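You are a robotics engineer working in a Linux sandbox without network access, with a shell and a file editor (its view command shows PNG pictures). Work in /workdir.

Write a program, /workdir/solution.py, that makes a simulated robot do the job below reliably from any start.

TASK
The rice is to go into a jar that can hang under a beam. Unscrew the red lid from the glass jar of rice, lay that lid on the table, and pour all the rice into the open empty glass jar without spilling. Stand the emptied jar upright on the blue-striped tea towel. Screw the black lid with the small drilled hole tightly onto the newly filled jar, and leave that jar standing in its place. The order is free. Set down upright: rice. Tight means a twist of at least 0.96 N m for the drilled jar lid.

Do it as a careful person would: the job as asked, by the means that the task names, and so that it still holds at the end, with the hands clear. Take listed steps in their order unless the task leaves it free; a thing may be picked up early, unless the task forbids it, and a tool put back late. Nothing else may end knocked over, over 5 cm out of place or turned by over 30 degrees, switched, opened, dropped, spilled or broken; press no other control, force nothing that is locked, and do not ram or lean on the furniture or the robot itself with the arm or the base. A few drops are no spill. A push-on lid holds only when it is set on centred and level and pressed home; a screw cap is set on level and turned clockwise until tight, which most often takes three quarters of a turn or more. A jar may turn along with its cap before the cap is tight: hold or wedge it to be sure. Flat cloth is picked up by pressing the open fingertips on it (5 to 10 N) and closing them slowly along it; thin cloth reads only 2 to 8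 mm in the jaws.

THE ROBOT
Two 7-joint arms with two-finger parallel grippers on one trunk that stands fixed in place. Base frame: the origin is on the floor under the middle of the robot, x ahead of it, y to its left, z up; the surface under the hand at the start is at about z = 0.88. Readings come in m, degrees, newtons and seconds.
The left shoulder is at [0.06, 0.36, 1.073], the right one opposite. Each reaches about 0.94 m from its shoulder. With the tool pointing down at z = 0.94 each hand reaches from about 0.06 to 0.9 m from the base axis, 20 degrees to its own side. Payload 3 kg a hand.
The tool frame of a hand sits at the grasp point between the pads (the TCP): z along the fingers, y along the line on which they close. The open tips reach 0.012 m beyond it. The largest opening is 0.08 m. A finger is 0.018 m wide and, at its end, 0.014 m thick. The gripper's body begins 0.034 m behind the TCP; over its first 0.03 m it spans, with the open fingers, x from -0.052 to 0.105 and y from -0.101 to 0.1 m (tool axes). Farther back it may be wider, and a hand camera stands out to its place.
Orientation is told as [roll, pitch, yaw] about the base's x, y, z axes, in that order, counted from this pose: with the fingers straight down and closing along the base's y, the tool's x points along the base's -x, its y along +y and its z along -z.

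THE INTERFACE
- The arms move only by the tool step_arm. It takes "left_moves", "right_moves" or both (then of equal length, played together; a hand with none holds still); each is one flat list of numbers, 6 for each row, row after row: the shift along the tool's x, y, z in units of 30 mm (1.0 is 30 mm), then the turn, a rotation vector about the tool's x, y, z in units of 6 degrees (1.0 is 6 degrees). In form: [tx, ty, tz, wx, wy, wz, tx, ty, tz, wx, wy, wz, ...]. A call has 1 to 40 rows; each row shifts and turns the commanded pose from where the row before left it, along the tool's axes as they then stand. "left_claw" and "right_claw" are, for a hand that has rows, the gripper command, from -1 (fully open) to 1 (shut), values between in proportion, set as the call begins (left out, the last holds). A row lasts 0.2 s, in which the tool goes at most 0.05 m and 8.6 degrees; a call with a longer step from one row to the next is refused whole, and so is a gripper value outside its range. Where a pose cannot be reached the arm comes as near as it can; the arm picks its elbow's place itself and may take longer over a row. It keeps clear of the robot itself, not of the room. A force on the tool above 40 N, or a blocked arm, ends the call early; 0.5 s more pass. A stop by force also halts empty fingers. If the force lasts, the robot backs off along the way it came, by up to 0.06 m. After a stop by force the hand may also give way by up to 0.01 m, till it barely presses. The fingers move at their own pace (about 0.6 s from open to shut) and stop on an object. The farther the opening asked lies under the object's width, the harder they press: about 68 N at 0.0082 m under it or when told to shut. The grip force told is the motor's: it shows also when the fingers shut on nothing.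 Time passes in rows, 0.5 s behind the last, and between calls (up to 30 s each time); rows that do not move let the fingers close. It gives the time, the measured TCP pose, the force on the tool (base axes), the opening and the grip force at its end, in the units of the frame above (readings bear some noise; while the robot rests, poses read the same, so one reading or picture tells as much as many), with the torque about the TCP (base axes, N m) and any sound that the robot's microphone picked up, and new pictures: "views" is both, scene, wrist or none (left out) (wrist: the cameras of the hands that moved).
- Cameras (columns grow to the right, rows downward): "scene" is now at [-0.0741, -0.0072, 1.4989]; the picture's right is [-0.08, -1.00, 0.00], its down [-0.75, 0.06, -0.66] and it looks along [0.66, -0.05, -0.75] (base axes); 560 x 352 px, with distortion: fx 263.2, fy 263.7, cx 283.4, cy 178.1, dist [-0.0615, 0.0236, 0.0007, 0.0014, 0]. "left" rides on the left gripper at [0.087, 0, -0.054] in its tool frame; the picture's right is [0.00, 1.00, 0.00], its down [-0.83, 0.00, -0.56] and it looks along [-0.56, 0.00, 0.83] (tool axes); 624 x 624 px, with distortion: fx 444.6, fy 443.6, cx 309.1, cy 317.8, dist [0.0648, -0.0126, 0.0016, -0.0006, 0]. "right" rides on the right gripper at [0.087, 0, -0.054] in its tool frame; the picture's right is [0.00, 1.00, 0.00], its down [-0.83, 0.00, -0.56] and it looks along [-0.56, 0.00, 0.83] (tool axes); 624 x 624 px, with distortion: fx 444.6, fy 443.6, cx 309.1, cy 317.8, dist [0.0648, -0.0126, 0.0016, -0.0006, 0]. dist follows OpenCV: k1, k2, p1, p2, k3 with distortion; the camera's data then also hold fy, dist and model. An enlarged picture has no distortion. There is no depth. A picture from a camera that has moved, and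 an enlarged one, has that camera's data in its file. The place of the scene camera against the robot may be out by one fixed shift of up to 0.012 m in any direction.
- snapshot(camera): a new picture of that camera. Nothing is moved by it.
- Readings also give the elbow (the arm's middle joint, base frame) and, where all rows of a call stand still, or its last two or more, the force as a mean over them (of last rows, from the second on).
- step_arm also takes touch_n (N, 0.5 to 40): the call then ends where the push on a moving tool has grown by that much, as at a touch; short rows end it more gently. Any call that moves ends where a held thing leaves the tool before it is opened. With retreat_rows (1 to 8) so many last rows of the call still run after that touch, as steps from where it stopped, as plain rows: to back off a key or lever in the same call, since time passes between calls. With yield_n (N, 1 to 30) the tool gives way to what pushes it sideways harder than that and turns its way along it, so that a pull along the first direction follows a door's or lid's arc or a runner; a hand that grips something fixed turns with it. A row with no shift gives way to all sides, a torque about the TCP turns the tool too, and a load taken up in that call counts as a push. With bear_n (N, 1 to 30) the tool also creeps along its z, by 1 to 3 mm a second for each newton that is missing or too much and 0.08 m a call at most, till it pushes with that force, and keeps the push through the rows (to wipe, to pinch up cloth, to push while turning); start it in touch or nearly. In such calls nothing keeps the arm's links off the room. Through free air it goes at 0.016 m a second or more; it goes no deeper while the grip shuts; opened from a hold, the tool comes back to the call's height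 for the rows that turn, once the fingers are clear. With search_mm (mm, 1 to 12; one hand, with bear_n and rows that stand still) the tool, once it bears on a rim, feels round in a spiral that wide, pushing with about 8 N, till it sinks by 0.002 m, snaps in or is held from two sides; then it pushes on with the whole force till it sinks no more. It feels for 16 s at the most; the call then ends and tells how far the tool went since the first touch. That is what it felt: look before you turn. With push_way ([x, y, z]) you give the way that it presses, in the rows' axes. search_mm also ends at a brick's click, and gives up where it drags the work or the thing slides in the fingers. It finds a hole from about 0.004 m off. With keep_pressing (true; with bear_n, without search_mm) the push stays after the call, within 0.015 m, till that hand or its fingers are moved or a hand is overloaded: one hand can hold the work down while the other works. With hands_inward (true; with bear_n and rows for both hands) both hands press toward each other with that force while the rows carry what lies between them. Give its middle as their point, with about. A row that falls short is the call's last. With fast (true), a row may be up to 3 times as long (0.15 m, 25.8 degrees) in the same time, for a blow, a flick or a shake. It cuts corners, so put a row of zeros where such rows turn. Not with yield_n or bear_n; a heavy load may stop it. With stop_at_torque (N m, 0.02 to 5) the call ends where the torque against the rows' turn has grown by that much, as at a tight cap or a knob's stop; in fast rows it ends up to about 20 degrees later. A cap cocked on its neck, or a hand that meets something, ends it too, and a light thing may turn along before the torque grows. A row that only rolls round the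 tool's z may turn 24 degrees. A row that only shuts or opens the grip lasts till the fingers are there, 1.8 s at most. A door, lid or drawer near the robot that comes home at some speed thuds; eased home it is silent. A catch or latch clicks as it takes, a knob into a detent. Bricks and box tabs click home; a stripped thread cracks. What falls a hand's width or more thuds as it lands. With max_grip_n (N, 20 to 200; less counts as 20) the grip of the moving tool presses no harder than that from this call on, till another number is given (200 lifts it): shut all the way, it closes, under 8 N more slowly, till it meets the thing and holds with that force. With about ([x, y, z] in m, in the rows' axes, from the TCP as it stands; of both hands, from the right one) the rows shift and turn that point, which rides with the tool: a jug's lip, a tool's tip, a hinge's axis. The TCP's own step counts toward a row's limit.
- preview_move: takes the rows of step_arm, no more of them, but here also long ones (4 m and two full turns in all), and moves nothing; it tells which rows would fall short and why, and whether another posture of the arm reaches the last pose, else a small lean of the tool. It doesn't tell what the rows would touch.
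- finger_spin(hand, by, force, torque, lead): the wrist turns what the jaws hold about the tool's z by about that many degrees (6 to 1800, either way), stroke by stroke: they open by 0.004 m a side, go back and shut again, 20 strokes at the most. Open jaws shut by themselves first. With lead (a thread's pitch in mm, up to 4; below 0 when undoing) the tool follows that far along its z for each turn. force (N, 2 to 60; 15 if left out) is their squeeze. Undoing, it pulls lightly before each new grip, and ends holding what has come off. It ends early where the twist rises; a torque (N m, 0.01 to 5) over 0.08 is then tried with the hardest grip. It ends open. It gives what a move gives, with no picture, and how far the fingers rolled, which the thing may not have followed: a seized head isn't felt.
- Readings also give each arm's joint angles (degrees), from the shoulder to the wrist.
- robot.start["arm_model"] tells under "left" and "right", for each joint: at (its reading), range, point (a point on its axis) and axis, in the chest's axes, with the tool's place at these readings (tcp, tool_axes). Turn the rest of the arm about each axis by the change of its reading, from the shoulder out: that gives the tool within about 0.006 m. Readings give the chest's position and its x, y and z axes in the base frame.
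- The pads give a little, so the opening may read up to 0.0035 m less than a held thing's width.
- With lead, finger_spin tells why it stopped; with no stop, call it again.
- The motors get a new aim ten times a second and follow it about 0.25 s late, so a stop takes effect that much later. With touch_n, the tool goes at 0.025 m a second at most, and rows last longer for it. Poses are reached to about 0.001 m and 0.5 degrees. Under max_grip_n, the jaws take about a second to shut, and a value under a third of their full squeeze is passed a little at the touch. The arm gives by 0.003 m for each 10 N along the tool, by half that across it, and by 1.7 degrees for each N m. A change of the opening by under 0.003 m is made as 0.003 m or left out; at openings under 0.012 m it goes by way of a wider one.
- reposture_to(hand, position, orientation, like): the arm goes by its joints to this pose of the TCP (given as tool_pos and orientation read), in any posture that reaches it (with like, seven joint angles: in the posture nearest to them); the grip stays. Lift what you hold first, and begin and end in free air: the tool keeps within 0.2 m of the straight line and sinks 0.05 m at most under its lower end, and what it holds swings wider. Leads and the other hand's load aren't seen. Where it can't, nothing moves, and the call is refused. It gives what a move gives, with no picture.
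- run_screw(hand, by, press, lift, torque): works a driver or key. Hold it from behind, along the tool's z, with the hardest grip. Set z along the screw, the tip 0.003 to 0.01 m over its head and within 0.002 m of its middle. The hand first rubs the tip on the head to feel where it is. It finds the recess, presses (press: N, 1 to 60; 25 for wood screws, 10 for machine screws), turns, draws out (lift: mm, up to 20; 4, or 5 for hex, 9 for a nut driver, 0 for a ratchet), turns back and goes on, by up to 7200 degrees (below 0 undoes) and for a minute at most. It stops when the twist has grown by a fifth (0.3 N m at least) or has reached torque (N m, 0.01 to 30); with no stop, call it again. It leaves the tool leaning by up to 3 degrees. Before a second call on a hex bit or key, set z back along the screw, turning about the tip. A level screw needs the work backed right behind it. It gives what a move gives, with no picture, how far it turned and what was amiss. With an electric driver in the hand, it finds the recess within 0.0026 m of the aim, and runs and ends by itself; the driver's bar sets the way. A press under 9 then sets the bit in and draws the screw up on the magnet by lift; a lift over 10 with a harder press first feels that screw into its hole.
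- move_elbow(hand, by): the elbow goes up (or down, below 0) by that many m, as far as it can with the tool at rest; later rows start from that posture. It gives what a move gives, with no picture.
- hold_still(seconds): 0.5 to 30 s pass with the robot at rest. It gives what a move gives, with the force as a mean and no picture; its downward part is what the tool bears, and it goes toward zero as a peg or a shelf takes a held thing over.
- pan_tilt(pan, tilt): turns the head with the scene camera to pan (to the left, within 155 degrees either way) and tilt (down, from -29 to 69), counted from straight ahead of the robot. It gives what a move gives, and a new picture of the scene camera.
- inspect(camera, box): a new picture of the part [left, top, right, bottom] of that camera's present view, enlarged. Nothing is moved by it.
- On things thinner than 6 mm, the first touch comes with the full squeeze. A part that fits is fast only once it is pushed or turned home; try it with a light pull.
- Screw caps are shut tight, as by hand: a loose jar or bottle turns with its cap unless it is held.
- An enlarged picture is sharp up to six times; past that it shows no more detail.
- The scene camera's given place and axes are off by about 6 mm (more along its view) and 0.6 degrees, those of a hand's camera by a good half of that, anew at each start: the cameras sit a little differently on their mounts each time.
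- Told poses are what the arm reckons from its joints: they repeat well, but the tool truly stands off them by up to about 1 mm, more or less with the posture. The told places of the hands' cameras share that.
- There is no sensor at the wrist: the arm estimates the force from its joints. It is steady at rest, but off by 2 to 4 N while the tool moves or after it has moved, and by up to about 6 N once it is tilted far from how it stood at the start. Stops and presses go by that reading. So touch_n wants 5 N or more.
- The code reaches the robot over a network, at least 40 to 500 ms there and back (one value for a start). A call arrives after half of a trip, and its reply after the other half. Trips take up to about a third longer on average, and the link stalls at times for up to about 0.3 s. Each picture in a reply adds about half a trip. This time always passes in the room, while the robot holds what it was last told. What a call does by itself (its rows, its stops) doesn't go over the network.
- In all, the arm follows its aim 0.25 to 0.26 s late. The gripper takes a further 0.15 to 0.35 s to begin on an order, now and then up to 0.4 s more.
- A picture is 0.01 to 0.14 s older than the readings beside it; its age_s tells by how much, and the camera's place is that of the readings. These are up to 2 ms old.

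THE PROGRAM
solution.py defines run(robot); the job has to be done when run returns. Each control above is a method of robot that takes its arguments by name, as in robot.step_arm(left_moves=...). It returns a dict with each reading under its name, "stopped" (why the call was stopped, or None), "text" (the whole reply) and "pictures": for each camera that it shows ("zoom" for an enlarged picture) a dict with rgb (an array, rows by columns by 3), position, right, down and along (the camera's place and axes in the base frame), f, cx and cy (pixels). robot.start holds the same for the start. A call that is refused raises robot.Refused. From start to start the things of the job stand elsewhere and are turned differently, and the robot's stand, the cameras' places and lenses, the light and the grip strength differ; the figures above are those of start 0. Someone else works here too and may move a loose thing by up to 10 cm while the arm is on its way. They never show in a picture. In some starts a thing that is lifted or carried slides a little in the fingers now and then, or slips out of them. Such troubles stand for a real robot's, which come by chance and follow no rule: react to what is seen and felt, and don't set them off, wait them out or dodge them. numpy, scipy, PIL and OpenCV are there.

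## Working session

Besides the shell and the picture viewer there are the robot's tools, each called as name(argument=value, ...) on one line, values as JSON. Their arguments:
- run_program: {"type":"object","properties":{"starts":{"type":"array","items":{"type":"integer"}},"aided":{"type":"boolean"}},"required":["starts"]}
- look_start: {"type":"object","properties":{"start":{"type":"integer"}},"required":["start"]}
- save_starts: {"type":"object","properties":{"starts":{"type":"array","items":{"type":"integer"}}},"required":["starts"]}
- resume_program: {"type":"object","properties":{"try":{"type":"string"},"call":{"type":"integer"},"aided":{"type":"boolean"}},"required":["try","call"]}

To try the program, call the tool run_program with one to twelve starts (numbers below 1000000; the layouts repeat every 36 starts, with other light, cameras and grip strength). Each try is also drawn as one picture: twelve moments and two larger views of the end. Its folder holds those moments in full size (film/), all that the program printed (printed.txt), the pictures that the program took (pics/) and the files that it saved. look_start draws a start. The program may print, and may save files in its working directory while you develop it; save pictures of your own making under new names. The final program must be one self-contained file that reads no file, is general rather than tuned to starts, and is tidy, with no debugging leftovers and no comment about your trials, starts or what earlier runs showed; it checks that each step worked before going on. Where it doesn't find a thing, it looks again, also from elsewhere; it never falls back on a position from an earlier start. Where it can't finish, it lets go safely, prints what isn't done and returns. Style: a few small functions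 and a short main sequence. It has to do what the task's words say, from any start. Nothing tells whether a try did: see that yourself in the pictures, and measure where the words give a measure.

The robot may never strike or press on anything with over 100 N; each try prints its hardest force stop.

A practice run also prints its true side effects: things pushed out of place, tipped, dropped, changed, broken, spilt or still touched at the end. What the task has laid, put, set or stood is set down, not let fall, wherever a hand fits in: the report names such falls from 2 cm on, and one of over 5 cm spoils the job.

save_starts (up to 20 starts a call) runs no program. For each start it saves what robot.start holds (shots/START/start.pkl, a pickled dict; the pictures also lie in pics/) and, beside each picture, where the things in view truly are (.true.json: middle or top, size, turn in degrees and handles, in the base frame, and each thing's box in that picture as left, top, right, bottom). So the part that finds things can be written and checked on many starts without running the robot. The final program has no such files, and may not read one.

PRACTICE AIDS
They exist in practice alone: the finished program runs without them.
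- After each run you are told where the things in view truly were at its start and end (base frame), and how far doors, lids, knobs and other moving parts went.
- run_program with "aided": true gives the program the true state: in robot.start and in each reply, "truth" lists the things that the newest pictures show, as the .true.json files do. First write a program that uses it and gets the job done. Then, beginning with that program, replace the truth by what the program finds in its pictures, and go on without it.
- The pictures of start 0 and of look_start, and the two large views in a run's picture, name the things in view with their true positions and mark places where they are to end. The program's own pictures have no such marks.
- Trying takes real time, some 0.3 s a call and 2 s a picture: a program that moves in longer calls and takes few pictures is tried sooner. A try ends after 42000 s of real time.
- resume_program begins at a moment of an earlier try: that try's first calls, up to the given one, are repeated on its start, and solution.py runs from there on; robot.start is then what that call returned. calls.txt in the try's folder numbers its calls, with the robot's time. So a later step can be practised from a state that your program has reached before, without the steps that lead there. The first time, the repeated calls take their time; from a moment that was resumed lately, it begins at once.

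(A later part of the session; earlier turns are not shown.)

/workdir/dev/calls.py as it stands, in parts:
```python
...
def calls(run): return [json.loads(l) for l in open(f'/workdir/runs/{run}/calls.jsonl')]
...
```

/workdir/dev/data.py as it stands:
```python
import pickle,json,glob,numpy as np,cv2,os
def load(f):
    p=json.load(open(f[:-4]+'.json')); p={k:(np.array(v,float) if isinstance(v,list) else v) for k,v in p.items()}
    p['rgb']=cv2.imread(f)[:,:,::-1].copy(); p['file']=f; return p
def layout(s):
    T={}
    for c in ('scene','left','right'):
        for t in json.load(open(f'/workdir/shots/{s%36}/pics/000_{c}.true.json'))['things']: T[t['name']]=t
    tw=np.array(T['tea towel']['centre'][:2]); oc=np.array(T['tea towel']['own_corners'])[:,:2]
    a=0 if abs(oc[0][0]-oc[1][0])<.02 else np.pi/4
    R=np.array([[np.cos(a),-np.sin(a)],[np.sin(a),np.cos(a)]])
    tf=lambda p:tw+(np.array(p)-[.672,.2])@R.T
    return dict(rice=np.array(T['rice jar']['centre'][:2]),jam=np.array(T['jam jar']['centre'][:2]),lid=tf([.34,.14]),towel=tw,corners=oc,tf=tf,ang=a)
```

```bash
cd /workdir; cat src/5_job.py
```

```text
# ---------------------------------------------------------------- the job

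def best(options, what):
    """The cheapest of some tuples that begin with a plan."""
    option = min(options, key=lambda option: option[0].cost, default=None)
    if option is None:
        raise Trouble(f"there is no clear way to {what}")
    return option


def first(plans, what):
    return best(zip(plans), what)[0]


class Job:
    """The two arms, the things on the table, and what is done with them."""

    def __init__(self, robot):
        readings = dict(robot.start)
        self.arms = [Arm(robot, hand, readings) for hand in ("left", "right")]
        self.rice_jar = Thing("rice jar", "red", CLOSED_HEIGHT)
        self.new_jar = Thing("second jar", "glass", JAR_HEIGHT)
        self.red_lid = Thing("red lid", "red", LID_HEIGHT)
        self.black_lid = Thing("black lid", "black", LID_HEIGHT)
        self.table = Table([self.rice_jar, self.new_jar, self.red_lid, self.black_lid])
        self.new_jar_place = None
        self.holder = None
        self.screwed = 0.0

    # ---- moving about

    def other(self, arm):
        return self.arms[arm is self.arms[0]]

    def carrier(self, thing):
        return next((arm for arm in self.arms if arm.load is thing), None)

    def room(self, arm, but=(), other_postures=None):
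        other = self.other(arm)
        postures = other.posture[None] if other_postures is None else np.array(other_postures)
        return Room(arm.links, self.table, other.links.balls(postures), but)

    def here(self, arm):
        return [Plan([[arm.pose]], [arm.posture])]

    def travel(self, arm, posture):
        if np.abs(arm.posture - posture).max() > 0.12:
            arm.travel(posture, self.room(arm))

    def start_plan(self, arm, plan):
        self.travel(arm, plan.postures[0])
        arm.move(plan.legs[0][0])

    def rest(self, arm):
        """Set down what the hand carries, let go and take it out of the way."""
        if arm.load:
            with contextlib.suppress(Trouble):
                self.carry(arm, self.table.free_spots(arm.pose[:2, 3], 10))
        if arm.load:
            self.set_down(arm)
        if arm.read("width") < 0.078:
            arm.jaws(False)
        if height_of(arm.pose) < 0.2:
            arm.move(*drawing_back(arm.pose))
        self.travel(arm, REST)

    def withdraw(self):
        """Rest both hands, the upper one first."""
        for arm in sorted(self.arms, key=lambda arm: arm.pose[2, 2]):
            with contextlib.suppress(Trouble, arm.robot.Refused):
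                self.rest(arm)

    # ---- looking

    def look(self, arm, thing):
        """Measure a thing in a new picture; return how far it is from where it was thought to be."""
        picture, grid = arm.picture(), level_grid(thing.xy, 0.16, 0.0005)
        apart = self.table.distance_to_things(grid, [thing]) > 0.05
        match, xy = max(locate(picture, grid, thing, raised, apart) for raised in {-arm.camera_doubt, 0, arm.camera_doubt})
        if match < SURE:
            thing.xy = None
            raise Trouble(f"the {thing.name} is not where it was")
        shift, thing.xy = np.linalg.norm(xy - thing.xy), np.array(xy)
        return shift

    def confirm(self, arm, thing, slack=0.012):
        if self.look(arm, thing) > slack:
            raise Trouble(f"the {thing.name} has moved")

    def survey(self, lookout):
        """Pictures of the table by each hand, from a lookout and from the side."""
        pictures = []
        self.withdraw()
        for arm in self.arms:
            for posture in (lookout, REST):
                self.travel(arm, posture)
                pictures.append(arm.picture())
        return pictures

    def hover(self, thing, arms, plan_for=plan_reach):
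        """Bring the hand that has the best plan for a thing over it."""
        plan, arm = best([(plan, arm) for arm in arms for plan in plan_for(self.room(arm, [thing], [REST]), thing)],
                         f"reach the {thing.name}")
        self.rest(self.other(arm))
        self.start_plan(arm, plan)
        return arm

    def find(self, thing):
        """Search the table for a thing that has no known place, and check each guess from nearby."""
        for lookout in LOOKOUTS[::-1]:
            if thing.xy is None:
                for thing.xy in self.table.guesses(self.survey(lookout), thing):
                    with contextlib.suppress(Trouble):
                        self.look(self.hover(thing, self.arms), thing)
                        return
                    thing.xy = None
        if thing.xy is None:
            raise Trouble(f"the {thing.name} is not to be found")

    def check(self, thing):
        """Look at a thing from above, and search for it if it is not there."""
        with contextlib.suppress(Trouble):
            self.look(self.hover(thing, self.arms), thing)
        self.find(thing)

    def calibrate(self, arm, thing):
        """Find how far the hand camera is off: that error turns with the hand, the thing does not."""
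        self.confirm(self.hover(thing, [arm], plan_looking_round), thing, 0.02)
        poses, pictures = looking_round(arm.pose), []
        for pose in poses:
            arm.move(pose, turn=8)
            pictures.append(arm.picture())
        arm.camera_error, arm.camera_doubt = arm.camera_error + camera_error(pictures, poses, thing), 0

    # ---- handling

    def pick(self, arm, thing, grip):
        """Take a thing by its top, from the hand's place over it."""
        self.confirm(arm, thing)
        goal = from_above(thing.xy, grip.height, heading_of(arm.pose[:3, 0]))
        arm.move(at_height(goal, thing.top + 0.04), at_height(goal, thing.top + 0.03))
        arm.move(goal, reach=0.004, touch_n=8)
        if height_of(arm.pose) > grip.height + 0.003:
            raise Trouble(f"the fingers did not get round the {thing.name}")
        arm.jaws(True)
        arm.load, arm.grip, thing.xy = thing, grip, None

    def carry(self, arm, spots):
        """Bring the hand's load over one of the spots."""
        plans = plan_set_down(self.here(arm), self.room(arm), spots, arm.grip)
        arm.move(*first(plans, f"set the {arm.load.name} down").legs[1])

    def set_down(self, arm):
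        arm.touch_down(arm.grip.height)
        arm.load.xy = (arm.pose @ [0, 0, HOLD_SHORT, 1])[:2]
        arm.jaws(False)
        arm.move(*drawing_back(arm.pose))

    def shift(self, thing, grip, spots):
        """Carry a thing by its top to one of the spots."""
        arm = self.hover(thing, self.arms, lambda room, thing: plan_set_down(plan_pick(room, thing, grip), room, spots, grip))
        self.pick(arm, thing, grip)
        self.carry(arm, spots)
        self.set_down(arm)
        self.check(thing)

    def plan_hold(self, jar):
        """Ways to hold a jar for all that is still to be done with it: (plan, holder, the other hand's plan)."""
        found = []
        for holder, twister in (self.arms, self.arms[::-1]):
            room = self.room(holder, [jar], [REST])
            holds = plan_grasp(room, jar.xy)
            tops = {id(hold.postures[1]): plan_reach(self.room(twister, [jar], hold.postures[1:2]), jar, TWISTING,
                                                     [heading_of(hold.legs[0][0][:3, 2])]) for hold in holds}
            holds = [hold for hold in holds if tops[id(hold.postures[1])]]
            if jar is self.rice_jar:
                holds = plan_set_down(plan_pour(holds, room, self.new_jar.xy), room, self.table.towel_spots(), BY_SIDE)
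            for hold in holds[:12]:
                top = tops[id(hold.postures[1])][0]
                found.append((Plan(hold.legs, hold.postures, hold.cost + top.cost), holder, top))
        return found

    def ease(self, jar, xy):
        """How many good ways there would be to hold a jar at xy."""
        place, jar.xy = jar.xy, xy
        found = self.plan_hold(jar)
        jar.xy = place
        return sum(np.exp(-plan.cost / 10) for plan, _, _ in found)

    def bring_in_reach(self, jar):
        """The best way to hold a jar; if there is none, it is first carried to a better place."""
        found = self.plan_hold(jar)
        if not found:
            if jar is self.new_jar and self.new_jar_place is None:
                self.new_jar_place = jar.xy
            spots = self.table.free_spots(EASY_PLACE, 8, [jar])
            self.shift(jar, BY_NECK, sorted(spots, key=lambda spot: -self.ease(jar, spot))[:1])
        return best(found or self.plan_hold(jar), f"hold the {jar.name}")

    def hold(self, jar):
        """Take a jar from the side while the other hand watches it from above."""
        self.find(jar)
        hold, holder, top = self.bring_in_reach(jar)
        twister, heading = self.other(holder), heading_of(hold.legs[0][0][:3, 2])
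        self.rest(twister)
        self.start_plan(holder, hold)
        self.confirm(holder, jar)
        holder.move(hold.legs[1][0])
        self.start_plan(twister, top)
        self.confirm(twister, jar)
        holder.move(from_side(jar.xy, heading, back=0.05), from_side(jar.xy, heading), reach=0.01)
        holder.jaws(True)
        self.confirm(twister, jar)
        self.holder = holder
        return twister, heading

    def regrip(self, arm, jar, heading):
        """Take a jar's lid afresh."""
        arm.jaws(False)
        arm.move(from_above(jar.xy, max(LID_GRIP, height_of(arm.pose)), heading), turn=8)
        arm.move(from_above(jar.xy, LID_GRIP, heading), reach=0.005)
        arm.jaws(True)

    def plan_view(self, watcher, target, pour):
        """How the free hand can watch the target while the other follows a plan to pour into it."""
        links, postures = self.other(watcher).links, [pour.postures[1][None]]
        for pose in pour.legs[2][:len(TILTS)]:
            postures.append(links.follow(postures[-1], pose[None], 4)[0])
        room = self.room(watcher, other_postures=np.vstack(postures))
        return plan_watch(room, target, links.balls(postures[LAST_LOOK], BY_SIDE.balls)[0])

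    # ---- the steps

    def look_round(self):
        pictures, things = self.survey(LOOKOUTS[0]), [self.rice_jar, self.black_lid, self.new_jar]
        for thing in things:
            thing.xy = next(self.table.guesses(pictures, thing))
        self.table.see_towel(pictures)
        if self.table.towel.max() < 0.07:
            raise Trouble("the towel is not to be found")
        self.table.see_clutter(pictures)
        for thing in things[:2]:
            self.check(thing)
        for arm in self.arms:
            shoulder = arm.links.points[0, :2]
            self.calibrate(arm, min(things[:2], key=lambda thing: abs(np.linalg.norm(thing.xy - shoulder) - 0.45)))
        self.check(self.new_jar)

    def unscrew(self):
        jar = self.rice_jar
        if jar.colour != "red":
            return
        self.find(self.new_jar)
        if not all(plan_reach(self.room(arm, other_postures=[REST]), self.new_jar) for arm in self.arms):
            self.bring_in_reach(self.new_jar)
        twister, heading = self.hold(jar)
        twister.move(from_above(jar.xy, jar.top + 0.03, heading - STROKE))
        for stroke in range(10):
            self.regrip(twister, jar, heading - STROKE)
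            twister.step([[0, 0, 0, 0, 0, -STROKE / 42]] * 14)
            if stroke and not twister.move(shifted(twister.pose, 0.012 * UP), reach=0.003, touch_n=8) and twister.holds:
                jar.colour, jar.top, twister.load, twister.grip = "glass", JAR_HEIGHT, self.red_lid, BY_EDGE
                return twister.move(at_height(twister.pose, jar.top + CARRY_LIFT + 0.02))
        raise Trouble("the red lid does not come off")

    def lay_lid(self):
        lid, arm = self.red_lid, self.carrier(self.red_lid)
        if arm:
            self.carry(arm, self.table.free_spots(arm.links.points[0, :2], 12))
            self.set_down(arm)
            arm.move(at_height(arm.pose, lid.top + LOOK_HEIGHT))
            self.confirm(arm, lid)
        else:
            self.find(lid)
            self.shift(lid, BY_EDGE, self.table.free_spots(lid.xy, 6, [lid]))

    def pour(self):
        jar, target = self.rice_jar, self.new_jar
        self.find(target)
        if not (self.holder and self.holder.holds):
            self.hold(jar)
        holder, watcher = self.holder, self.other(self.holder)
        self.rest(watcher)
        room, rim = self.room(holder, [jar]), rim_height(holder)
        plans = plan_set_down(plan_pour(self.here(holder), room, target.xy), room, self.table.towel_spots(), BY_SIDE)
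        plan, view = best(islice(((plan, view) for plan in plans for view in self.plan_view(watcher, target, plan)), 1), "pour")
        holder.load, holder.grip, jar.xy = jar, BY_SIDE, None
        holder.move(*plan.legs[1])
        beside, place = plan.legs[1][-1], target.xy
        try:
            holder.move(*tipping(beside, place, TILTS[:LAST_LOOK]), turn=4)
            self.start_plan(watcher, view)
            self.confirm(watcher, target, 0.009)
            slid = np.clip(rim - rim_height(holder), 0, 0.02)
            holder.move(*tipping(beside, place, TILTS[LAST_LOOK:], slid), turn=1.2)
            holder.call("hold_still", seconds=1.5)
        finally:
            tilt = np.degrees(np.arccos(holder.pose[2, 0]))
            holder.move(*tipping(beside, place, [at for at in TILTS[::-1] if at < tilt] + [0]))
        watcher.picture()

    def stand_on_towel(self):
        jar, holder = self.rice_jar, self.carrier(self.rice_jar)
        if holder:
            self.rest(self.other(holder))
            self.carry(holder, self.table.towel_spots())
            self.set_down(holder)
            self.check(jar)
        else:
            self.table.see_towel(self.survey(LOOKOUTS[0]))
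            self.find(jar)
            self.shift(jar, BY_NECK, self.table.towel_spots())
        self.table.see_towel([arm.picture() for arm in self.arms])
        if not self.table.on_towel(jar.xy):
            raise Trouble("the emptied jar is not on the towel")

    def set_lid_on(self):
        jar, lid = self.new_jar, self.black_lid
        jar.colour, jar.top = "glass", JAR_HEIGHT
        self.find(jar)
        self.find(lid)
        arm = self.hover(lid, self.arms, lambda room, lid: plan_cap(plan_pick(room, lid, BY_EDGE), room.without(jar), jar))
        self.pick(arm, lid, BY_EDGE)
        arm.move(*first(plan_cap(self.here(arm), self.room(arm, [jar]), jar), "bring the black lid").legs[1])
        self.confirm(arm, jar, 0.03)
        arm.move(placed(arm.pose, jar.xy, jar.top + 0.03, 0))
        arm.touch_down(LID_GRIP)
        if height_of(arm.pose) > LID_GRIP + 0.006:
            arm.seat()
        arm.jaws(False)
        jar.colour, jar.top = "black", CLOSED_HEIGHT
        arm.move(at_height(arm.pose, jar.top + LOOK_HEIGHT))
        self.look(arm, jar)

    def tighten(self):
        jar = self.new_jar
        twister, heading = self.hold(jar)
        twister.move(from_above(jar.xy, jar.top + 0.03, heading + STROKE))
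        for stroke in range(9):
            self.regrip(twister, jar, heading + STROKE)
            if stroke == 4:
                twister.seat()
            start, slack = twister.pose, self.holder.read("wrist_torque")[2]
            stopped = twister.step([[0, 0, 0, 0, 0, STROKE / 84]] * 28, bear_n=8, stop_at_torque=TIGHT)
            self.screwed += np.degrees(spin_between(twister.pose, start)[2])
            if self.screwed > 75 and (stopped or abs(self.holder.read("wrist_torque")[2] - slack) > 1.15):
                return self.withdraw()
        raise Trouble("the black lid does not get tight")

    def put_back(self):
        self.check(self.new_jar)
        if self.new_jar_place is not None:
            self.shift(self.new_jar, BY_NECK, [self.new_jar_place])
        self.withdraw()


def run(robot):
    warnings.filterwarnings("ignore", message="Gimbal lock")
    job = Job(robot)
    steps = [("finding the things", job.look_round),
             ("unscrewing the red lid", job.unscrew),
             ("laying the red lid on the table", job.lay_lid),
             ("pouring the rice", job.pour),
             ("standing the emptied jar on the towel", job.stand_on_towel),
             ("setting the black lid on", job.set_lid_on),
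             ("tightening the black lid", job.tighten),
             ("leaving the filled jar in its place", job.put_back)]
    for index, (name, step) in enumerate(steps):
        for _ in range(ATTEMPTS):
            try:
                step()
                break
            except (Trouble, robot.Refused) as trouble:
                print(f"While {name}: {trouble}.")
                job.withdraw()
        else:
            print("Not done:", "; ".join(name for name, _ in steps[index:]))
            return
    print("Done.")
```

```bash
cd /workdir; ls runs | tail -12; cat dev/tile.py; cat dev/sum.py; cat dev/wrap.py; cat dev/cal.py; cat dev/off.py
```

```text
029_start45
030_start41
030_start42
030_start48
030_start54
030_start62
031_start39
031_start49
031_start51
031_start54
031_start65
031_start71
import sys,cv2,numpy as np
# usage: tile.py out cols size files...
out,cols,sz=sys.argv[1],int(sys.argv[2]),int(sys.argv[3]); ims=[]
for f in sys.argv[4:]:
    im=cv2.imread(f); k=sz/im.shape[1]; im=cv2.resize(im,None,fx=k,fy=k,interpolation=cv2.INTER_AREA if k<1 else cv2.INTER_CUBIC)
    cv2.putText(im,f.split('/')[-1][:-4],(4,14),0,.5,(0,255,255),1); ims.append(im)
rows=[]
for i in range(0,len(ims),cols):
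    g=ims[i:i+cols]; H=max(a.shape[0] for a in g); r=np.zeros((H,sz*cols,3),np.uint8)
    for j,a in enumerate(g): r[:a.shape[0],j*sz:j*sz+a.shape[1]]=a[:,:sz]
    rows.append(r)
cv2.imwrite(out,np.vstack(rows))
"""short digest of runs: python3 dev/sum.py 031"""
import sys,glob,re,json,numpy as np
for run in sorted(r for a in sys.argv[1:] for r in glob.glob(f'/workdir/runs/{a}*')):
    L=open(run+'/log.txt').read().split('\n'); print('==',run.split('/')[-1],L[-2].split()[:2])
    cal=[i for i,l in enumerate(L) if 'camera_error' in l]; looks=[(l,float(re.search(r'match (\S+)',l)[1])) for l in L[cal[-1] if cal else 0:] if '  look ' in l]
    print('  cam',[re.search(r'\[.*\]',L[i])[0] for i in cal],'min match',min([m for _,m in looks],default=0),'errs',' '.join('%.0f'%np.hypot(*map(float,m[1].split())) for l,_ in looks for m in [re.search(r'err \[(.*?)\]',l)] if m))
    for l in L:
        if '!!' in l or 'REFUSED' in l or 'FREE' in l or 'Traceback' in l or ' shift ' in l and 'look' not in l or 'search_mm' in l or 'torque grew' in l: print('  ',re.sub(r"\{'bear_n.*?\} ",'',l)[:170].replace('; the commanded pose is now the measured one',''))
    C=[json.loads(l) for l in open(run+'/calls.jsonl')]
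    S={x for c in C for x in c.get('text','').split('\n') if re.search('sound|thud|crack|click',x)}
    if S: print('   sounds',S)


# ---- dev harness (never in the final file)
import time as _time, traceback as _tb
_run=run
class _Spy:
    def __init__(s,r): s._r=r; s.start=r.start; s.Refused=r.Refused; s.T={}; s.K={}; s.n=0; s.t=0; s.f=open('log.txt','w'); s.j=open('calls.jsonl','w'); s.note(r.start,'start',{})
    def log(s,*a): print(s.n,'t=%.0f'%s.t,*a,file=s.f,flush=True)
    def dump(s,name,k,o): print(__import__('json').dumps(dict(n=s.n,name=name,args=k,**{a:b for a,b in o.items() if a not in('pictures','arm_model')}),default=lambda x:np.asarray(x).tolist()),file=s.j,flush=True)
    def note(s,o,name,k):
        s.t=o.get('t',s.t); s.o=o
        for t in o.get('truth',[]) or []:
            if 'jar' in t['name'] or 'towel' in t['name']:
                old=s.T.get(t['name']); s.T[t['name']]=t
                if old and (np.abs(np.subtract(old['centre'],t['centre'])).max()>.0025 or abs(old.get('tilt',0)-t.get('tilt',0))>2):
                    rel=''
                    for a in _J.arms if _J else []:
                        if a.hand+'_tool_pos' in o:
                            R=Rotation.from_euler('xyz',o[a.hand+'_orientation'],degrees=True).as_matrix()*[-1,1,-1]; d=R.T@(np.array(t['centre'])-o[a.hand+'_tool_pos'])
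                            if np.linalg.norm(d)<.09: rel+=f' in {a.hand} {np.round(d*1e3).astype(int)}'
                    key=np.array([int(x) for x in __import__('re').findall(r'-?\d+',rel)][:3] or [99]*3); last=s.K.get(t['name']); s.K[t['name']]=key
                    if not rel or last is None or np.abs(key-last).max()>1 : s.log('   moved',t['name'],t['centre'],'tilt',t.get('tilt'),rel or 'FREE (was %s)'%old['centre'])
        if name=='step_arm' and ('stop_at_torque' in k or 'touch_n' in k or 'bear_n' in k or o['stopped']):
            h='left' if 'left_moves' in k else 'right'; g='right' if h=='left' else 'left'; L=s.T.get('drilled jar lid',{}); J=s.T.get('jam jar',{})
            s.log('  ',h,{a:b for a,b in k.items() if 'moves' not in a},o[h+'_tool_pos'],'F',o[h+'_contact_force'],'Tz',o[h+'_wrist_torque'][2],o[g+'_wrist_torque'][2],'w',o[h+'_width'],'g',o[h+'_grip_force'],(o['stopped'] or '')[20:110],*(('lid',L.get('yaw'),L.get('centre'),'jar',J.get('yaw')) if 'bear_n' in k else ()))
    def __getattr__(s,name):
        def f(**k):
            try: o=getattr(s._r,name)(**k)
            except s.Refused as e: s.log('REFUSED',name,str(e)[:200]); s.dump(name,k,{'refused':str(e)}); raise
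            s.n+=1; s.dump(name,k,o); s.note(o,name,k); return o
        return f
_J=None
_NAMES={'rice jar':'rice jar','second jar':'jam jar','red lid':'jar lid','black lid':'drilled jar lid'}
def run(robot):
    S=_Spy(robot); np.set_printoptions(precision=4,suppress=True,linewidth=200)
    def trace(cls,name):
        f=getattr(cls,name)
        def g(self,*a,**k):
            global _J
            if cls is Job: _J=self
            t0=_time.time()
            if name not in('look','plan_hold'): S.log(name,*[getattr(x,'name',None) or getattr(x,'hand','') for x in a])
            try: r=f(self,*a,**k)
            except Trouble as e: S.log('  !!',name,e,'%.2f'%_peak[-1] if name=='look' else ''); raise
            if name=='look':
                T=S.T.get(_NAMES[a[1].name]); S.log('  look',a[0].hand,a[1].name,a[1].xy,'shift %.1f'%(r*1e3),'match %.2f'%max(_peak[-(3 if a[0].camera_doubt else 1):]),'err',T and np.round((a[1].xy-T['centre'][:2])*1e3,1),'tool',T and np.round((a[1].xy-T['centre'][:2])@a[0].pose[:2,:2]*1e3,1))
            if name=='plan_hold': S.log('  plan_hold',a[0].name,a[0].xy,len(r),[(x[1].hand,round(heading_of(x[0].legs[0][0][:3,2])),round(x[0].cost,1)) for x in sorted(r,key=lambda x:x[0].cost)[:2]],'%.0fs'%(_time.time()-t0))
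            if name=='calibrate': S.log('  camera_error',a[0].camera_error*1e3)
            return r
        setattr(cls,name,g)
    global peak
    _peak=[0]; _p=peak
    def peak(g,s):
        r=_p(g,s); _peak.append(r[1]); return r
    global rim_height
    _rh=rim_height
    def rim_height(arm):
        r=_rh(arm); T=S.T.get('rice jar'); S.log('  rim_height',r,'true',T and np.round((np.linalg.inv(arm.pose)@[*T['centre'],1])[:3],4)); return r
    if not hasattr(Job,'_t'):
        Job._t=1
        for n in 'look plan_hold calibrate pick carry set_down shift check hold survey look_round unscrew lay_lid pour stand_on_towel set_lid_on tighten put_back withdraw'.split():
            if hasattr(Job,n): trace(Job,n)
    try: _run(S)
    except Exception: S.log(_tb.format_exc()); print(_tb.format_exc()[-600:])
"""replay every calibration of the given runs"""
exec(open('/workdir/dev/off.py').read())
import json
def snaps_of(run):
    C=[json.loads(l) for l in open(run+'/calls.jsonl')]; pics=[p for p in sorted(glob.glob(run+'/pics/*.png')) if '/000' not in p]; out=[]; last=None
    for c in C:
        if 'left_orientation' in c: last=c
        if c['name']=='snapshot':
            h=c['args']['camera']; R=Rotation.from_euler('xyz',last[h+'_orientation'],degrees=True).as_matrix()
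            out.append(dict(n=c['n'],hand=h,pose=make_pose(last[h+'_tool_pos'],-R[:,0],-R[:,2]),file=pics[len(out)],truth={t['name']:t for t in c.get('truth',[])}))
    return out
def calibrations(run):
    S=snaps_of(run)
    for m in re.finditer(r'^(\d+) t=\d+ calibrate (\w+) (.*?) *$',open(run+'/log.txt').read(),re.M):
        s=[x for x in S if x['n']>int(m[1])][1:5]
        name='drilled jar lid' if 'black' in m[3] else 'rice jar'; T=[x['truth'][name] for x in s if name in x['truth']]
        th=Thing(m[3],'black' if 'black' in m[3] else 'red',LID_HEIGHT if 'black' in m[3] else CLOSED_HEIGHT,np.array(T[0]['centre'][:2]))
        yield m[2],th,s
if __name__=='__main__':
  for run in sys.argv[1:]:
    for hand,th,s in calibrations('runs/'+run):
        pics=[load(x['file']) for x in s]; terms=np.vstack([np.hstack([np.eye(2),x['pose'][:2,:2]]) for x in s]); g=level_grid(th.xy,.07,.0005); print(run,hand,th.name,[x['file'][-13:-4] for x in s])
        for z in np.arange(-.016,.017,.004):
            ms,ps=zip(*(locate(p,g,th,z) for p in pics)); a=np.linalg.lstsq(terms,np.hstack(ps),rcond=None)[0]; r=(terms@a-np.hstack(ps))*1e3
            print('  %3.0f'%(z*1e3),np.round(ms,2),'miss %.1f'%np.linalg.norm(r),'err',np.round((a[:2]-th.xy)*1e3,1),'e',np.round(a[2:]*1e3,1),'seen(tool)',*[np.round((np.array(p)-th.xy)@x['pose'][:2,:2]*1e3,1) for p,x in zip(ps,s)])
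import sys,time,pickle,glob,re
exec(''.join(open(f).read() for f in sorted(glob.glob('/workdir/src/*.py'))))
exec(open('/workdir/dev/data.py').read())
np.set_printoptions(precision=3,suppress=True,linewidth=200)
class Fake: pass
def job_from(run,layout_of=None):
    s=int(re.search(r'start(\d+)',run).group(1)); r=Fake(); r.start=pickle.load(open(f'/workdir/shots/{s%36}/start.pkl','rb')); J=Job(r)
    J.pictures=[load(f) for f in sorted(glob.glob(f'/workdir/runs/{run}/pics/*.png')) if 'scene' not in f][:6]; L=layout(s)
    J.rice_jar.xy,J.new_jar.xy,J.black_lid.xy=L['rice'],L['jam'],L['lid']
    J.table.see_towel(J.pictures); J.table.see_clutter(J.pictures)
    for a in J.arms: a.readings[a.hand+'_joint angles']=np.degrees(REST)
    return J
def mapimg(J,k=4):
    T=J.table; H=T.heights; im=cv2.applyColorMap((H/.3*255).astype(np.uint8),cv2.COLORMAP_JET); im[H==0]=40; im[(H==0)&(T.free>0)]=80; im[(H==0)&(T.free>.07)]=120; im[T.towel>0]=200; near=T.distance_to_things(T.grid); im[(near>.03)&(near<.04)]=(255,0,255)
    return cv2.resize(im[::-1,::-1],None,fx=k,fy=k,interpolation=0)
```

```bash
cd /workdir; ls runs/031_start65 runs/031_start65/pics | head -80; cat runs/031_start65/log.txt | cut -c1-200 | head -150
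```

```text
runs/031_start65:
calls.jsonl
calls.txt
film
film.png
log.txt
pics
printed.txt
solution.py

runs/031_start65/pics:
000_left.json
000_left.png
000_right.json
000_right.png
000_scene.json
000_scene.png
016_left.json
016_left.png
022_left.json
022_left.png
029_right.json
029_right.png
035_right.json
035_right.png
043_left.json
043_left.png
053_right.json
053_right.png
065_left.json
065_left.png
067_left.json
067_left.png
070_left.json
070_left.png
072_left.json
072_left.png
074_left.json
074_left.png
088_right.json
088_right.png
091_right.json
091_right.png
093_right.json
093_right.png
095_right.json
095_right.png
098_right.json
098_right.png
103_right.json
103_right.png
110_right.json
110_right.png
116_left.json
116_left.png
120_left.json
120_left.png
150_left.json
150_left.png
157_right.json
157_right.png
171_left.json
171_left.png
184_left.json
184_left.png
191_left.json
191_left.png
196_right.json
196_right.png
200_right.json
200_right.png
203_left.json
203_left.png
212_right.json
212_right.png
213_left.json
213_left.png
220_right.json
220_right.png
237_left.json
0 t=0 look_round
0 t=0 survey 
0 t=0 withdraw
28 t=40 check rice jar
34 t=56   look left rice jar [ 0.4552 -0.1903] shift 10.4 match 0.73 err [-5.8  1.8] tool [ 4.4 -4.1]
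34 t=56 check black lid
42 t=68   look right black lid [0.394  0.1413] shift 9.9 match 0.63 err [4.  1.3] tool [-1.3 -4. ]
42 t=68 calibrate left black lid
51 t=84   look left black lid [0.3855 0.1428] shift 8.6 match 0.65 err [-4.5  2.8] tool [ 0.1 -5.3]
59 t=95   camera_error [-0.0212 -5.6485 -2.    ]
59 t=95 calibrate right rice jar
70 t=116   look right rice jar [ 0.4632 -0.1893] shift 8.1 match 0.72 err [2.2 2.8] tool [-1.3 -3.3]
78 t=127   camera_error [-3.0518 -3.7147  4.    ]
78 t=127 check second jar
82 t=136   look right second jar [0.3755 0.0295] shift 7.0 match 0.66 err [ 0.5 -0.5] tool [ 0.7 -0.2]
82 t=136 unscrew
82 t=136 hold rice jar
82 t=136   plan_hold rice jar [ 0.4632 -0.1893] 3 [('right', 75, np.float64(55.6)), ('right', 75, np.float64(56.2))] 3s
88 t=146   look right rice jar [ 0.4602 -0.1938] shift 5.4 match 0.63 err [-0.8 -1.8] tool [ 0.  -0.3]
93 t=156   look left rice jar [ 0.4617 -0.1908] shift 3.4 match 0.77 err [0.7 1.3] tool [1.4 0.4]
96 t=160   look left rice jar [ 0.4622 -0.1908] shift 0.5 match 0.79 err [1.2 1.3] tool [1.5 0.9]
108 t=184    left {'touch_n': 8} [0.462, -0.1904, 1.0105] F [-1.7, 3.0, 0.4] Tz -0.17 0.57 w 0.0667 g 68.4 ft hand): the force on the tool changed by as much as was asked; the commanded pose now li
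114 t=196    moved jar lid [0.462, -0.192, 1.017] tilt 0  in left [-1  0  3] in right [74  0  3]
114 t=196    left {'touch_n': 8} [0.462, -0.1908, 1.0202] F [0.2, 0.8, -1.1] Tz -0.06 0.44 w 0.0679 g 68.4 
115 t=198 lay_lid
115 t=198 carry left 
116 t=203 set_down left
117 t=207    left {'touch_n': 6} [0.6415, -0.0001, 0.8927] F [-0.2, 0.5, 2.2] Tz 0.12 0.53 w 0.0667 g 67.2 eft hand): the force on the tool changed by as much as was asked; the commanded pose now l
118 t=208    left {'touch_n': 6} [0.6414, -0.0001, 0.8927] F [-0.5, 0.4, 1.7] Tz 0.13 0.61 w 0.0667 g 67.3 ft hand): the force on the tool changed by as much as was asked; the commanded pose now li
119 t=210    moved jar lid [0.642, -0.001, 0.885] tilt 0  in left [-1  0  8]
122 t=214   look left red lid [0.6429 0.0004] shift 1.6 match 0.70 err [0.9 1.4] tool [0.4 1.6]
122 t=214 pour
128 t=223   rim_height 0.06300000000000003 true [ 0.0009 -0.      0.0028]
128 t=223   !! pour there is no clear way to pour 
128 t=223 withdraw
134 t=235 pour
134 t=235 hold rice jar
134 t=235   plan_hold rice jar [ 0.4622 -0.1908] 0 [] 4s
134 t=235   plan_hold rice jar [ 0.42 -0.1 ] 0 [] 3s
134 t=235   plan_hold rice jar [ 0.41 -0.16] 2 [('left', 0, np.float64(64.5)), ('left', -30, np.float64(69.5))] 9s
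134 t=235   plan_hold rice jar [ 0.48 -0.11] 12 [('left', -120, np.float64(51.7)), ('left', -120, np.float64(51.8))] 10s
134 t=235   plan_hold rice jar [ 0.36 -0.11] 2 [('left', 0, np.float64(62.7)), ('left', 0, np.float64(62.7))] 7s
134 t=235   plan_hold rice jar [ 0.49 -0.05] 12 [('left', -120, np.float64(44.8)), ('left', -120, np.float64(44.8))] 6s
134 t=235   plan_hold rice jar [ 0.35 -0.17] 2 [('left', -30, np.float64(63.6)), ('left', -30, np.float64(63.9))] 6s
134 t=235   plan_hold rice jar [ 0.45 -0.21] 0 [] 5s
134 t=235   plan_hold rice jar [ 0.3 -0.1] 2 [('left', -30, np.float64(62.6)), ('left', -30, np.float64(62.7))] 8s
134 t=235 shift rice jar  
139 t=273 pick left rice jar 
140 t=273   look left rice jar [ 0.4622 -0.1913] shift 0.5 match 0.64 err [0.2 1.8] tool [0.7 1.6]
142 t=278    left {'touch_n': 8} [0.4622, -0.1906, 0.9972] F [0.1, 0.5, 1.6] Tz 0.15 0.05 w 0.08 g 0.1 
143 t=280 carry left 
144 t=284    moved rice jar [0.491, -0.051, 0.981] tilt 0  in left [-1  0 55]
144 t=284 set_down left
145 t=288    left {'touch_n': 6} [0.4907, -0.0509, 0.9973] F [-0.9, 0.1, 0.0] Tz 0.0 0.09 w 0.0645 g 68.2 eft hand): the force on the tool changed by as much as was asked; the commanded pose now l
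146 t=289    left {'touch_n': 6} [0.4906, -0.0509, 0.9973] F [-0.2, -0.6, -0.6] Tz 0.02 0.09 w 0.0645 g 67.3 ft hand): the force on the tool changed by as much as was asked; the commanded pose now li
148 t=294 check rice jar
152 t=298   look left rice jar [ 0.4921 -0.0499] shift 1.8 match 0.69 err [1.1 1.1] tool [1.5 0.4]
152 t=298   plan_hold rice jar [ 0.4921 -0.0499] 12 [('left', -120, np.float64(44.7)), ('left', -120, np.float64(44.7))] 5s
158 t=310   look left rice jar [ 0.4926 -0.0514] shift 1.6 match 0.65 err [ 1.6 -0.4] tool [-0.  -1.6]
163 t=317   look right rice jar [ 0.4911 -0.0524] shift 1.8 match 0.62 err [ 0.1 -1.4] tool [ 1.2 -0.8]
166 t=322   look right rice jar [ 0.4926 -0.0529] shift 1.6 match 0.64 err [ 0.6 -0.9] tool [ 0.5 -1. ]
169 t=327   rim_height 0.06400000000000003 true [0.0013 0.0004 0.0022]
170 t=332    moved rice jar [0.47, -0.024, 0.983] tilt 0  in left [1 0 3]
171 t=336    moved rice jar [0.467, -0.019, 1.023] tilt 49  in left [-9  2  0]
177 t=344   look right second jar [0.376 0.031] shift 1.6 match 0.57 err [1. 1.] tool [-1.2 -0.8]
178 t=344   rim_height 0.04900000000000001 true [-0.0093  0.0021  0.0011]
184 t=375 stand_on_towel
188 t=382 carry left 
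189 t=386 set_down left
190 t=388    left {'touch_n': 6} [0.6303, 0.1897, 0.9537] F [2.2, -3.8, -2.8] Tz -0.1 0.12 w 0.071 g 64.1 eft hand): the force on the tool changed by as much as was asked; the commanded pose now l
191 t=390    left {'touch_n': 6} [0.6299, 0.1894, 0.9527] F [0.8, -3.3, -2.8] Tz 0.03 0.13 w 0.0704 g 60.8 ft hand): the force on the tool changed by as much as was asked; the commanded pose now li
192 t=391    moved rice jar [0.625, 0.189, 0.943] tilt 0  in left [-10   5   0]
193 t=394 check rice jar
199 t=402   look left rice jar [0.6254 0.1894] shift 6.0 match 0.74 err [0.4 0.4] tool [0.5 0.1]
201 t=402 set_lid_on
206 t=412 pick right black lid 
207 t=412   !! look the black lid is not where it was 0.33
207 t=412   !! pick the black lid is not where it was 
207 t=412   !! set_lid_on the black lid is not where it was 
207 t=412 withdraw
210 t=419 set_lid_on
210 t=419 survey 
210 t=419 withdraw
234 t=450   look right black lid [0.3902 0.1403] shift 2.1 match 0.61 err [0.2 0.3] tool [-0.2 -0.2]
239 t=459 pick right black lid 
240 t=459   !! look the black lid is not where it was 0.22
240 t=459   !! pick the black lid is not where it was 
240 t=459   !! set_lid_on the black lid is not where it was 
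240 t=459 withdraw
243 t=465 set_lid_on
243 t=465 survey 
243 t=465 withdraw
267 t=499   look right black lid [0.3902 0.1398] shift 1.8 match 0.57 err [ 0.2 -0.3] tool [ 0.2 -0.2]
272 t=508 pick right black lid 
273 t=508   !! look the black lid is not where it was 0.25
273 t=508   !! pick the black lid is not where it was 
273 t=508   !! set_lid_on the black lid is not where it was 
273 t=508 withdraw
276 t=514 set_lid_on
276 t=514 survey 
276 t=514 withdraw
300 t=544   look right black lid [0.3897 0.1398] shift 1.4 match 0.60 err [-0.3 -0.3] tool [0.2 0.3]
305 t=555 pick right black lid 
306 t=555   !! look the black lid is not where it was 0.22
306 t=555   !! pick the black lid is not where it was 
306 t=555   !! set_lid_on the black lid is not where it was 
306 t=555 withdraw
```

```bash
cd /workdir; ls runs/031_start65/pics | grep png | tail -22 | tr '\n' ' '; P=runs/031_start65/pics; python3 dev/tile.py dev/v.png 2 520 $P/245_right.png $P/280_right.png runs/031_start49/pics/084_right.png runs/031_start54/pics/094_right.png
```

```text
237_left.png 238_left.png 239_right.png 245_right.png 254_left.png 259_left.png 264_right.png 269_right.png 274_right.png 280_right.png 289_left.png 294_left.png 299_right.png 304_right.png 309_right.png 315_right.png 323_left.png 329_left.png 334_right.png 339_right.png 343_right.png 350_right.png 
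```

View /workdir/dev/v.png

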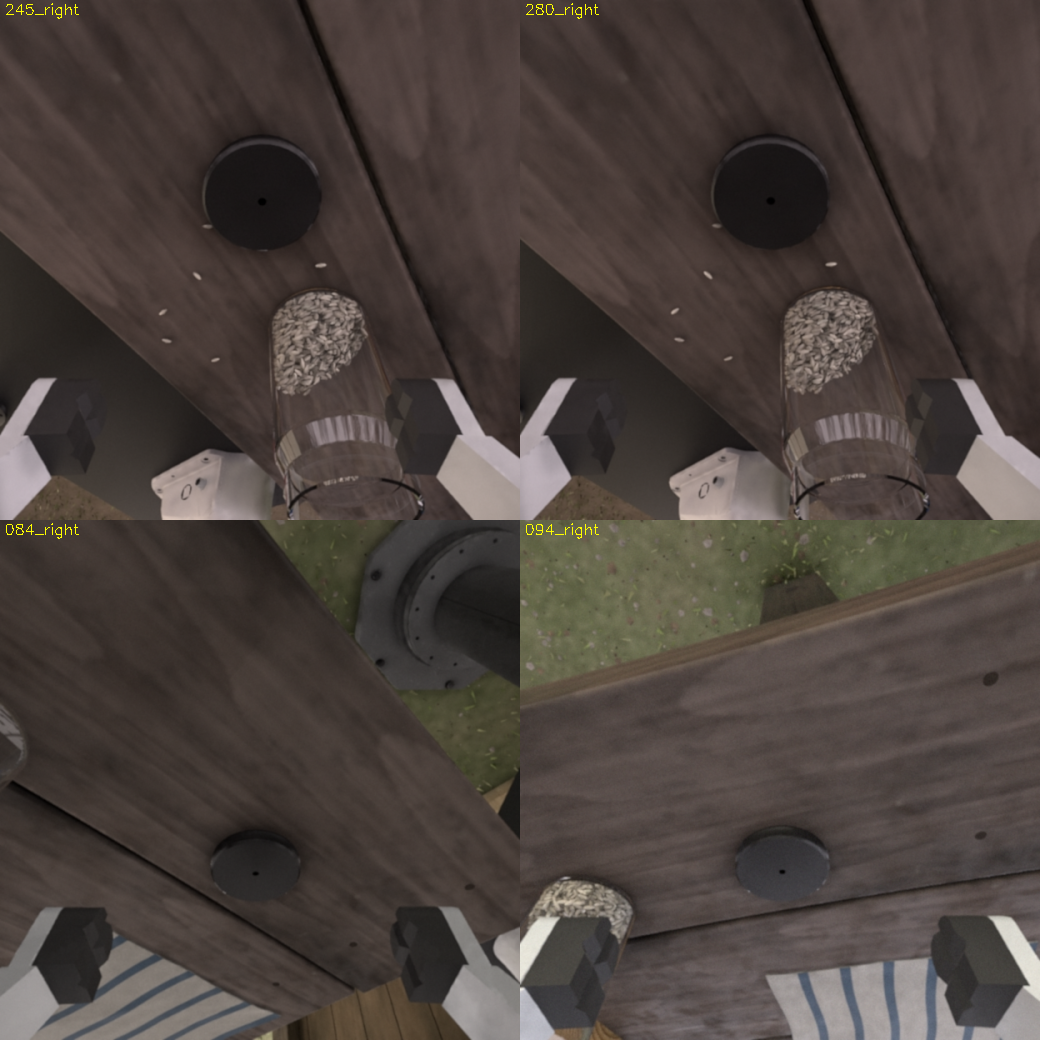

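```bash
cd /workdir; cat dev/data.py; python3 - <<'E'
import cv2,numpy as np
for f,(x,y) in (('031_start65/pics/245_right',(314,230)),('031_start65/pics/280_right',(300,230)),('031_start49/pics/084_right',(306,415)),('031_start54/pics/094_right',(314,415))):
    im=cv2.imread('runs/'+f+'.png')[...,::-1]; print(f,im[y-20:y+20,x-20:x+20].reshape(-1,3).mean(0), im[y-20:y+20,x-140:x-100].reshape(-1,3).mean(0))
E
cat runs/031_start65/printed.txt; tail -5 runs/031_start65/calls.txt; ls runs/031_start65/film
```

```text
import pickle,json,glob,numpy as np,cv2,os
def load(f):
    p=json.load(open(f[:-4]+'.json')); p={k:(np.array(v,float) if isinstance(v,list) else v) for k,v in p.items()}
    p['rgb']=cv2.imread(f)[:,:,::-1].copy(); p['file']=f; return p
def layout(s):
    T={}
    for c in ('scene','left','right'):
        for t in json.load(open(f'/workdir/shots/{s%36}/pics/000_{c}.true.json'))['things']: T[t['name']]=t
    tw=np.array(T['tea towel']['centre'][:2]); oc=np.array(T['tea towel']['own_corners'])[:,:2]
    a=0 if abs(oc[0][0]-oc[1][0])<.02 else np.pi/4
    R=np.array([[np.cos(a),-np.sin(a)],[np.sin(a),np.cos(a)]])
    tf=lambda p:tw+(np.array(p)-[.672,.2])@R.T
    return dict(rice=np.array(T['rice jar']['centre'][:2]),jam=np.array(T['jam jar']['centre'][:2]),lid=tf([.34,.14]),towel=tw,corners=oc,tf=tf,ang=a)
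031_start65/pics/245_right [23.90375 20.61375 20.76625] [64.9      52.63875  48.880625]
031_start65/pics/280_right [23.280625 20.006875 20.125   ] [64.08625 51.98    48.225  ]
031_start49/pics/084_right [38.545625 36.1675   35.526875] [59.995   51.57    47.41875]
031_start54/pics/094_right [55.2375   53.610625 56.61375 ] [86.204375 75.58125  72.471875]
While pouring the rice: there is no clear way to pour.
While setting the black lid on: the black lid is not where it was.
While setting the black lid on: the black lid is not where it was.
While setting the black lid on: the black lid is not where it was.
While setting the black lid on: the black lid is not where it was.
Not done: setting the black lid on; tightening the black lid; leaving the filled jar in its place
305 555.2 s step_arm
306 555.2 s snapshot
307 557.7 s step_arm
308 560.0 s reposture_to
309 561.5 s reposture_to
00_0s.png
01_23s.png
02_49s.png
03_72s.png
04_101s.png
05_127s.png
06_172s.png
07_219s.png
08_305s.png
09_381s.png
10_470s.png
11_562s.png
```

```bash
cd /workdir; P=runs/031_start65/pics; python3 dev/tile.py dev/v.png 2 560 $P/203_left.png $P/212_right.png $P/213_left.png $P/220_right.png; python3 - <<'E'
import json
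C=[json.loads(l) for l in open('/workdir/runs/031_start65/calls.jsonl')]
for c in C:
    if 169<=c['n']<=190:
        T={t['name']:t for t in c.get('truth',[])}
        print(c['n'],c['name'],round(c.get('t',0),1),c.get('left_tool_pos'),c.get('left_orientation'),c.get('left_width'),c.get('left_grip_force'),c.get('left_contact_force'),T.get('rice jar',{}).get('centre'),T.get('rice jar',{}).get('tilt'),T.get('jam jar',{}).get('centre'))
E
```

```text
169 snapshot 0 None None None None None [0.492, -0.051, 0.943] 0 [0.375, 0.03, 0.942]
170 step_arm 331.9 [0.4714, -0.0215, 0.9817] [135.4, 90.0, -164.8] 0.0691 65.0 [1.8, -5.7, -4.0] [0.47, -0.024, 0.983] 0 [0.375, 0.03, 0.942]
171 step_arm 335.9 [0.4615, -0.0155, 1.0295] [-90.0, 30.1, -29.5] 0.0732 67.3 [2.6, -3.9, -4.7] [0.467, -0.019, 1.023] 49 [0.375, 0.03, 0.942]
172 reposture_to 338.2 [0.4617, -0.0155, 1.0294] [-90.0, 30.1, -29.5] 0.0732 67.2 [1.2, -3.7, -5.0] [0.467, -0.019, 1.023] 49 [0.375, 0.03, 0.942]
173 reposture_to 339.6 [0.4616, -0.0156, 1.0294] [-90.0, 30.1, -29.5] 0.0732 67.3 [2.4, -4.2, -5.0] [0.467, -0.02, 1.023] 49 [0.375, 0.03, 0.942]
174 reposture_to 341.1 [0.4616, -0.0153, 1.0295] [-90.0, 30.1, -29.5] 0.0732 66.8 [2.3, -5.0, -4.6] [0.467, -0.019, 1.023] 49 [0.375, 0.03, 0.942]
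175 reposture_to 342.8 [0.4617, -0.0153, 1.0295] [-90.0, 30.1, -29.5] 0.0732 67.4 [2.6, -4.0, -3.7] [0.467, -0.019, 1.023] 49 [0.375, 0.03, 0.942]
176 step_arm 343.6 [0.4615, -0.0156, 1.0295] [-90.0, 30.1, -29.5] 0.0732 67.1 [2.5, -4.0, -3.6] [0.467, -0.02, 1.023] 49 [0.375, 0.03, 0.942]
177 snapshot 0 None None None None None [0.467, -0.02, 1.023] 49 [0.375, 0.03, 0.942]
178 snapshot 0 None None None None None [0.467, -0.02, 1.023] 49 [0.375, 0.03, 0.942]
179 step_arm 353.1 [0.4228, 0.0071, 1.0587] [-90.1, -16.1, -30.1] 0.0732 66.9 [1.5, -4.2, -5.3] [0.43, 0.002, 1.059] 95 [0.375, 0.03, 0.942]
180 step_arm 361.7 [0.3871, 0.028, 1.079] [-90.7, -61.9, -29.4] 0.0728 64.2 [2.2, -4.6, -2.9] [0.392, 0.025, 1.085] 141 [0.375, 0.03, 0.942]
181 step_arm 364.4 [0.3787, 0.0332, 1.0821] [-90.3, -74.7, -29.7] 0.0728 63.8 [2.6, -4.4, -2.5] [0.382, 0.03, 1.09] 154 [0.375, 0.03, 0.942]
182 hold_still 366.4 [0.3787, 0.0331, 1.082] [-90.3, -74.7, -29.7] 0.0728 63.3 [2.6, -4.4, -2.5] [0.382, 0.03, 1.09] 154 [0.375, 0.03, 0.942]
183 step_arm 374.6 [0.471, -0.0212, 0.9819] [-91.5, 89.9, -31.7] 0.0713 67.5 [3.1, -4.6, -2.7] [0.47, -0.021, 0.974] 8 [0.375, 0.03, 0.942]
184 snapshot 0 None None None None None [0.47, -0.021, 0.974] 8 [0.375, 0.03, 0.942]
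185 reposture_to 376.7 [0.471, -0.0213, 0.9821] [-89.3, 89.8, -29.4] 0.0713 67.5 [3.1, -4.3, -2.1] [0.47, -0.021, 0.974] 8 [0.375, 0.03, 0.942]
186 reposture_to 379.1 [0.471, -0.0212, 0.9821] [-89.3, 89.8, -29.5] 0.0713 67.9 [3.2, -2.9, -2.8] [0.47, -0.021, 0.974] 8 [0.375, 0.03, 0.942]
187 reposture_to 380.9 [0.4711, -0.0214, 0.982] [-88.5, 89.8, -28.7] 0.0713 67.3 [3.7, -3.1, -2.6] [0.47, -0.022, 0.974] 8 [0.375, 0.03, 0.942]
188 reposture_to 381.6 [0.4711, -0.0211, 0.982] [-89.5, 89.8, -29.7] 0.0713 67.7 [3.6, -3.0, -2.5] [0.47, -0.021, 0.974] 8 [0.375, 0.03, 0.942]
189 step_arm 385.5 [0.6296, 0.1899, 0.9818] [49.9, 89.9, 139.7] 0.0713 67.4 [-0.4, -3.2, -3.6] [0.629, 0.189, 0.974] 8 [0.375, 0.03, 0.942]
190 step_arm 388.4 [0.6303, 0.1897, 0.9537] [45.8, 89.9, 135.6] 0.071 64.1 [2.2, -3.8, -2.8] [0.629, 0.189, 0.947] 7 [0.375, 0.03, 0.942]
```

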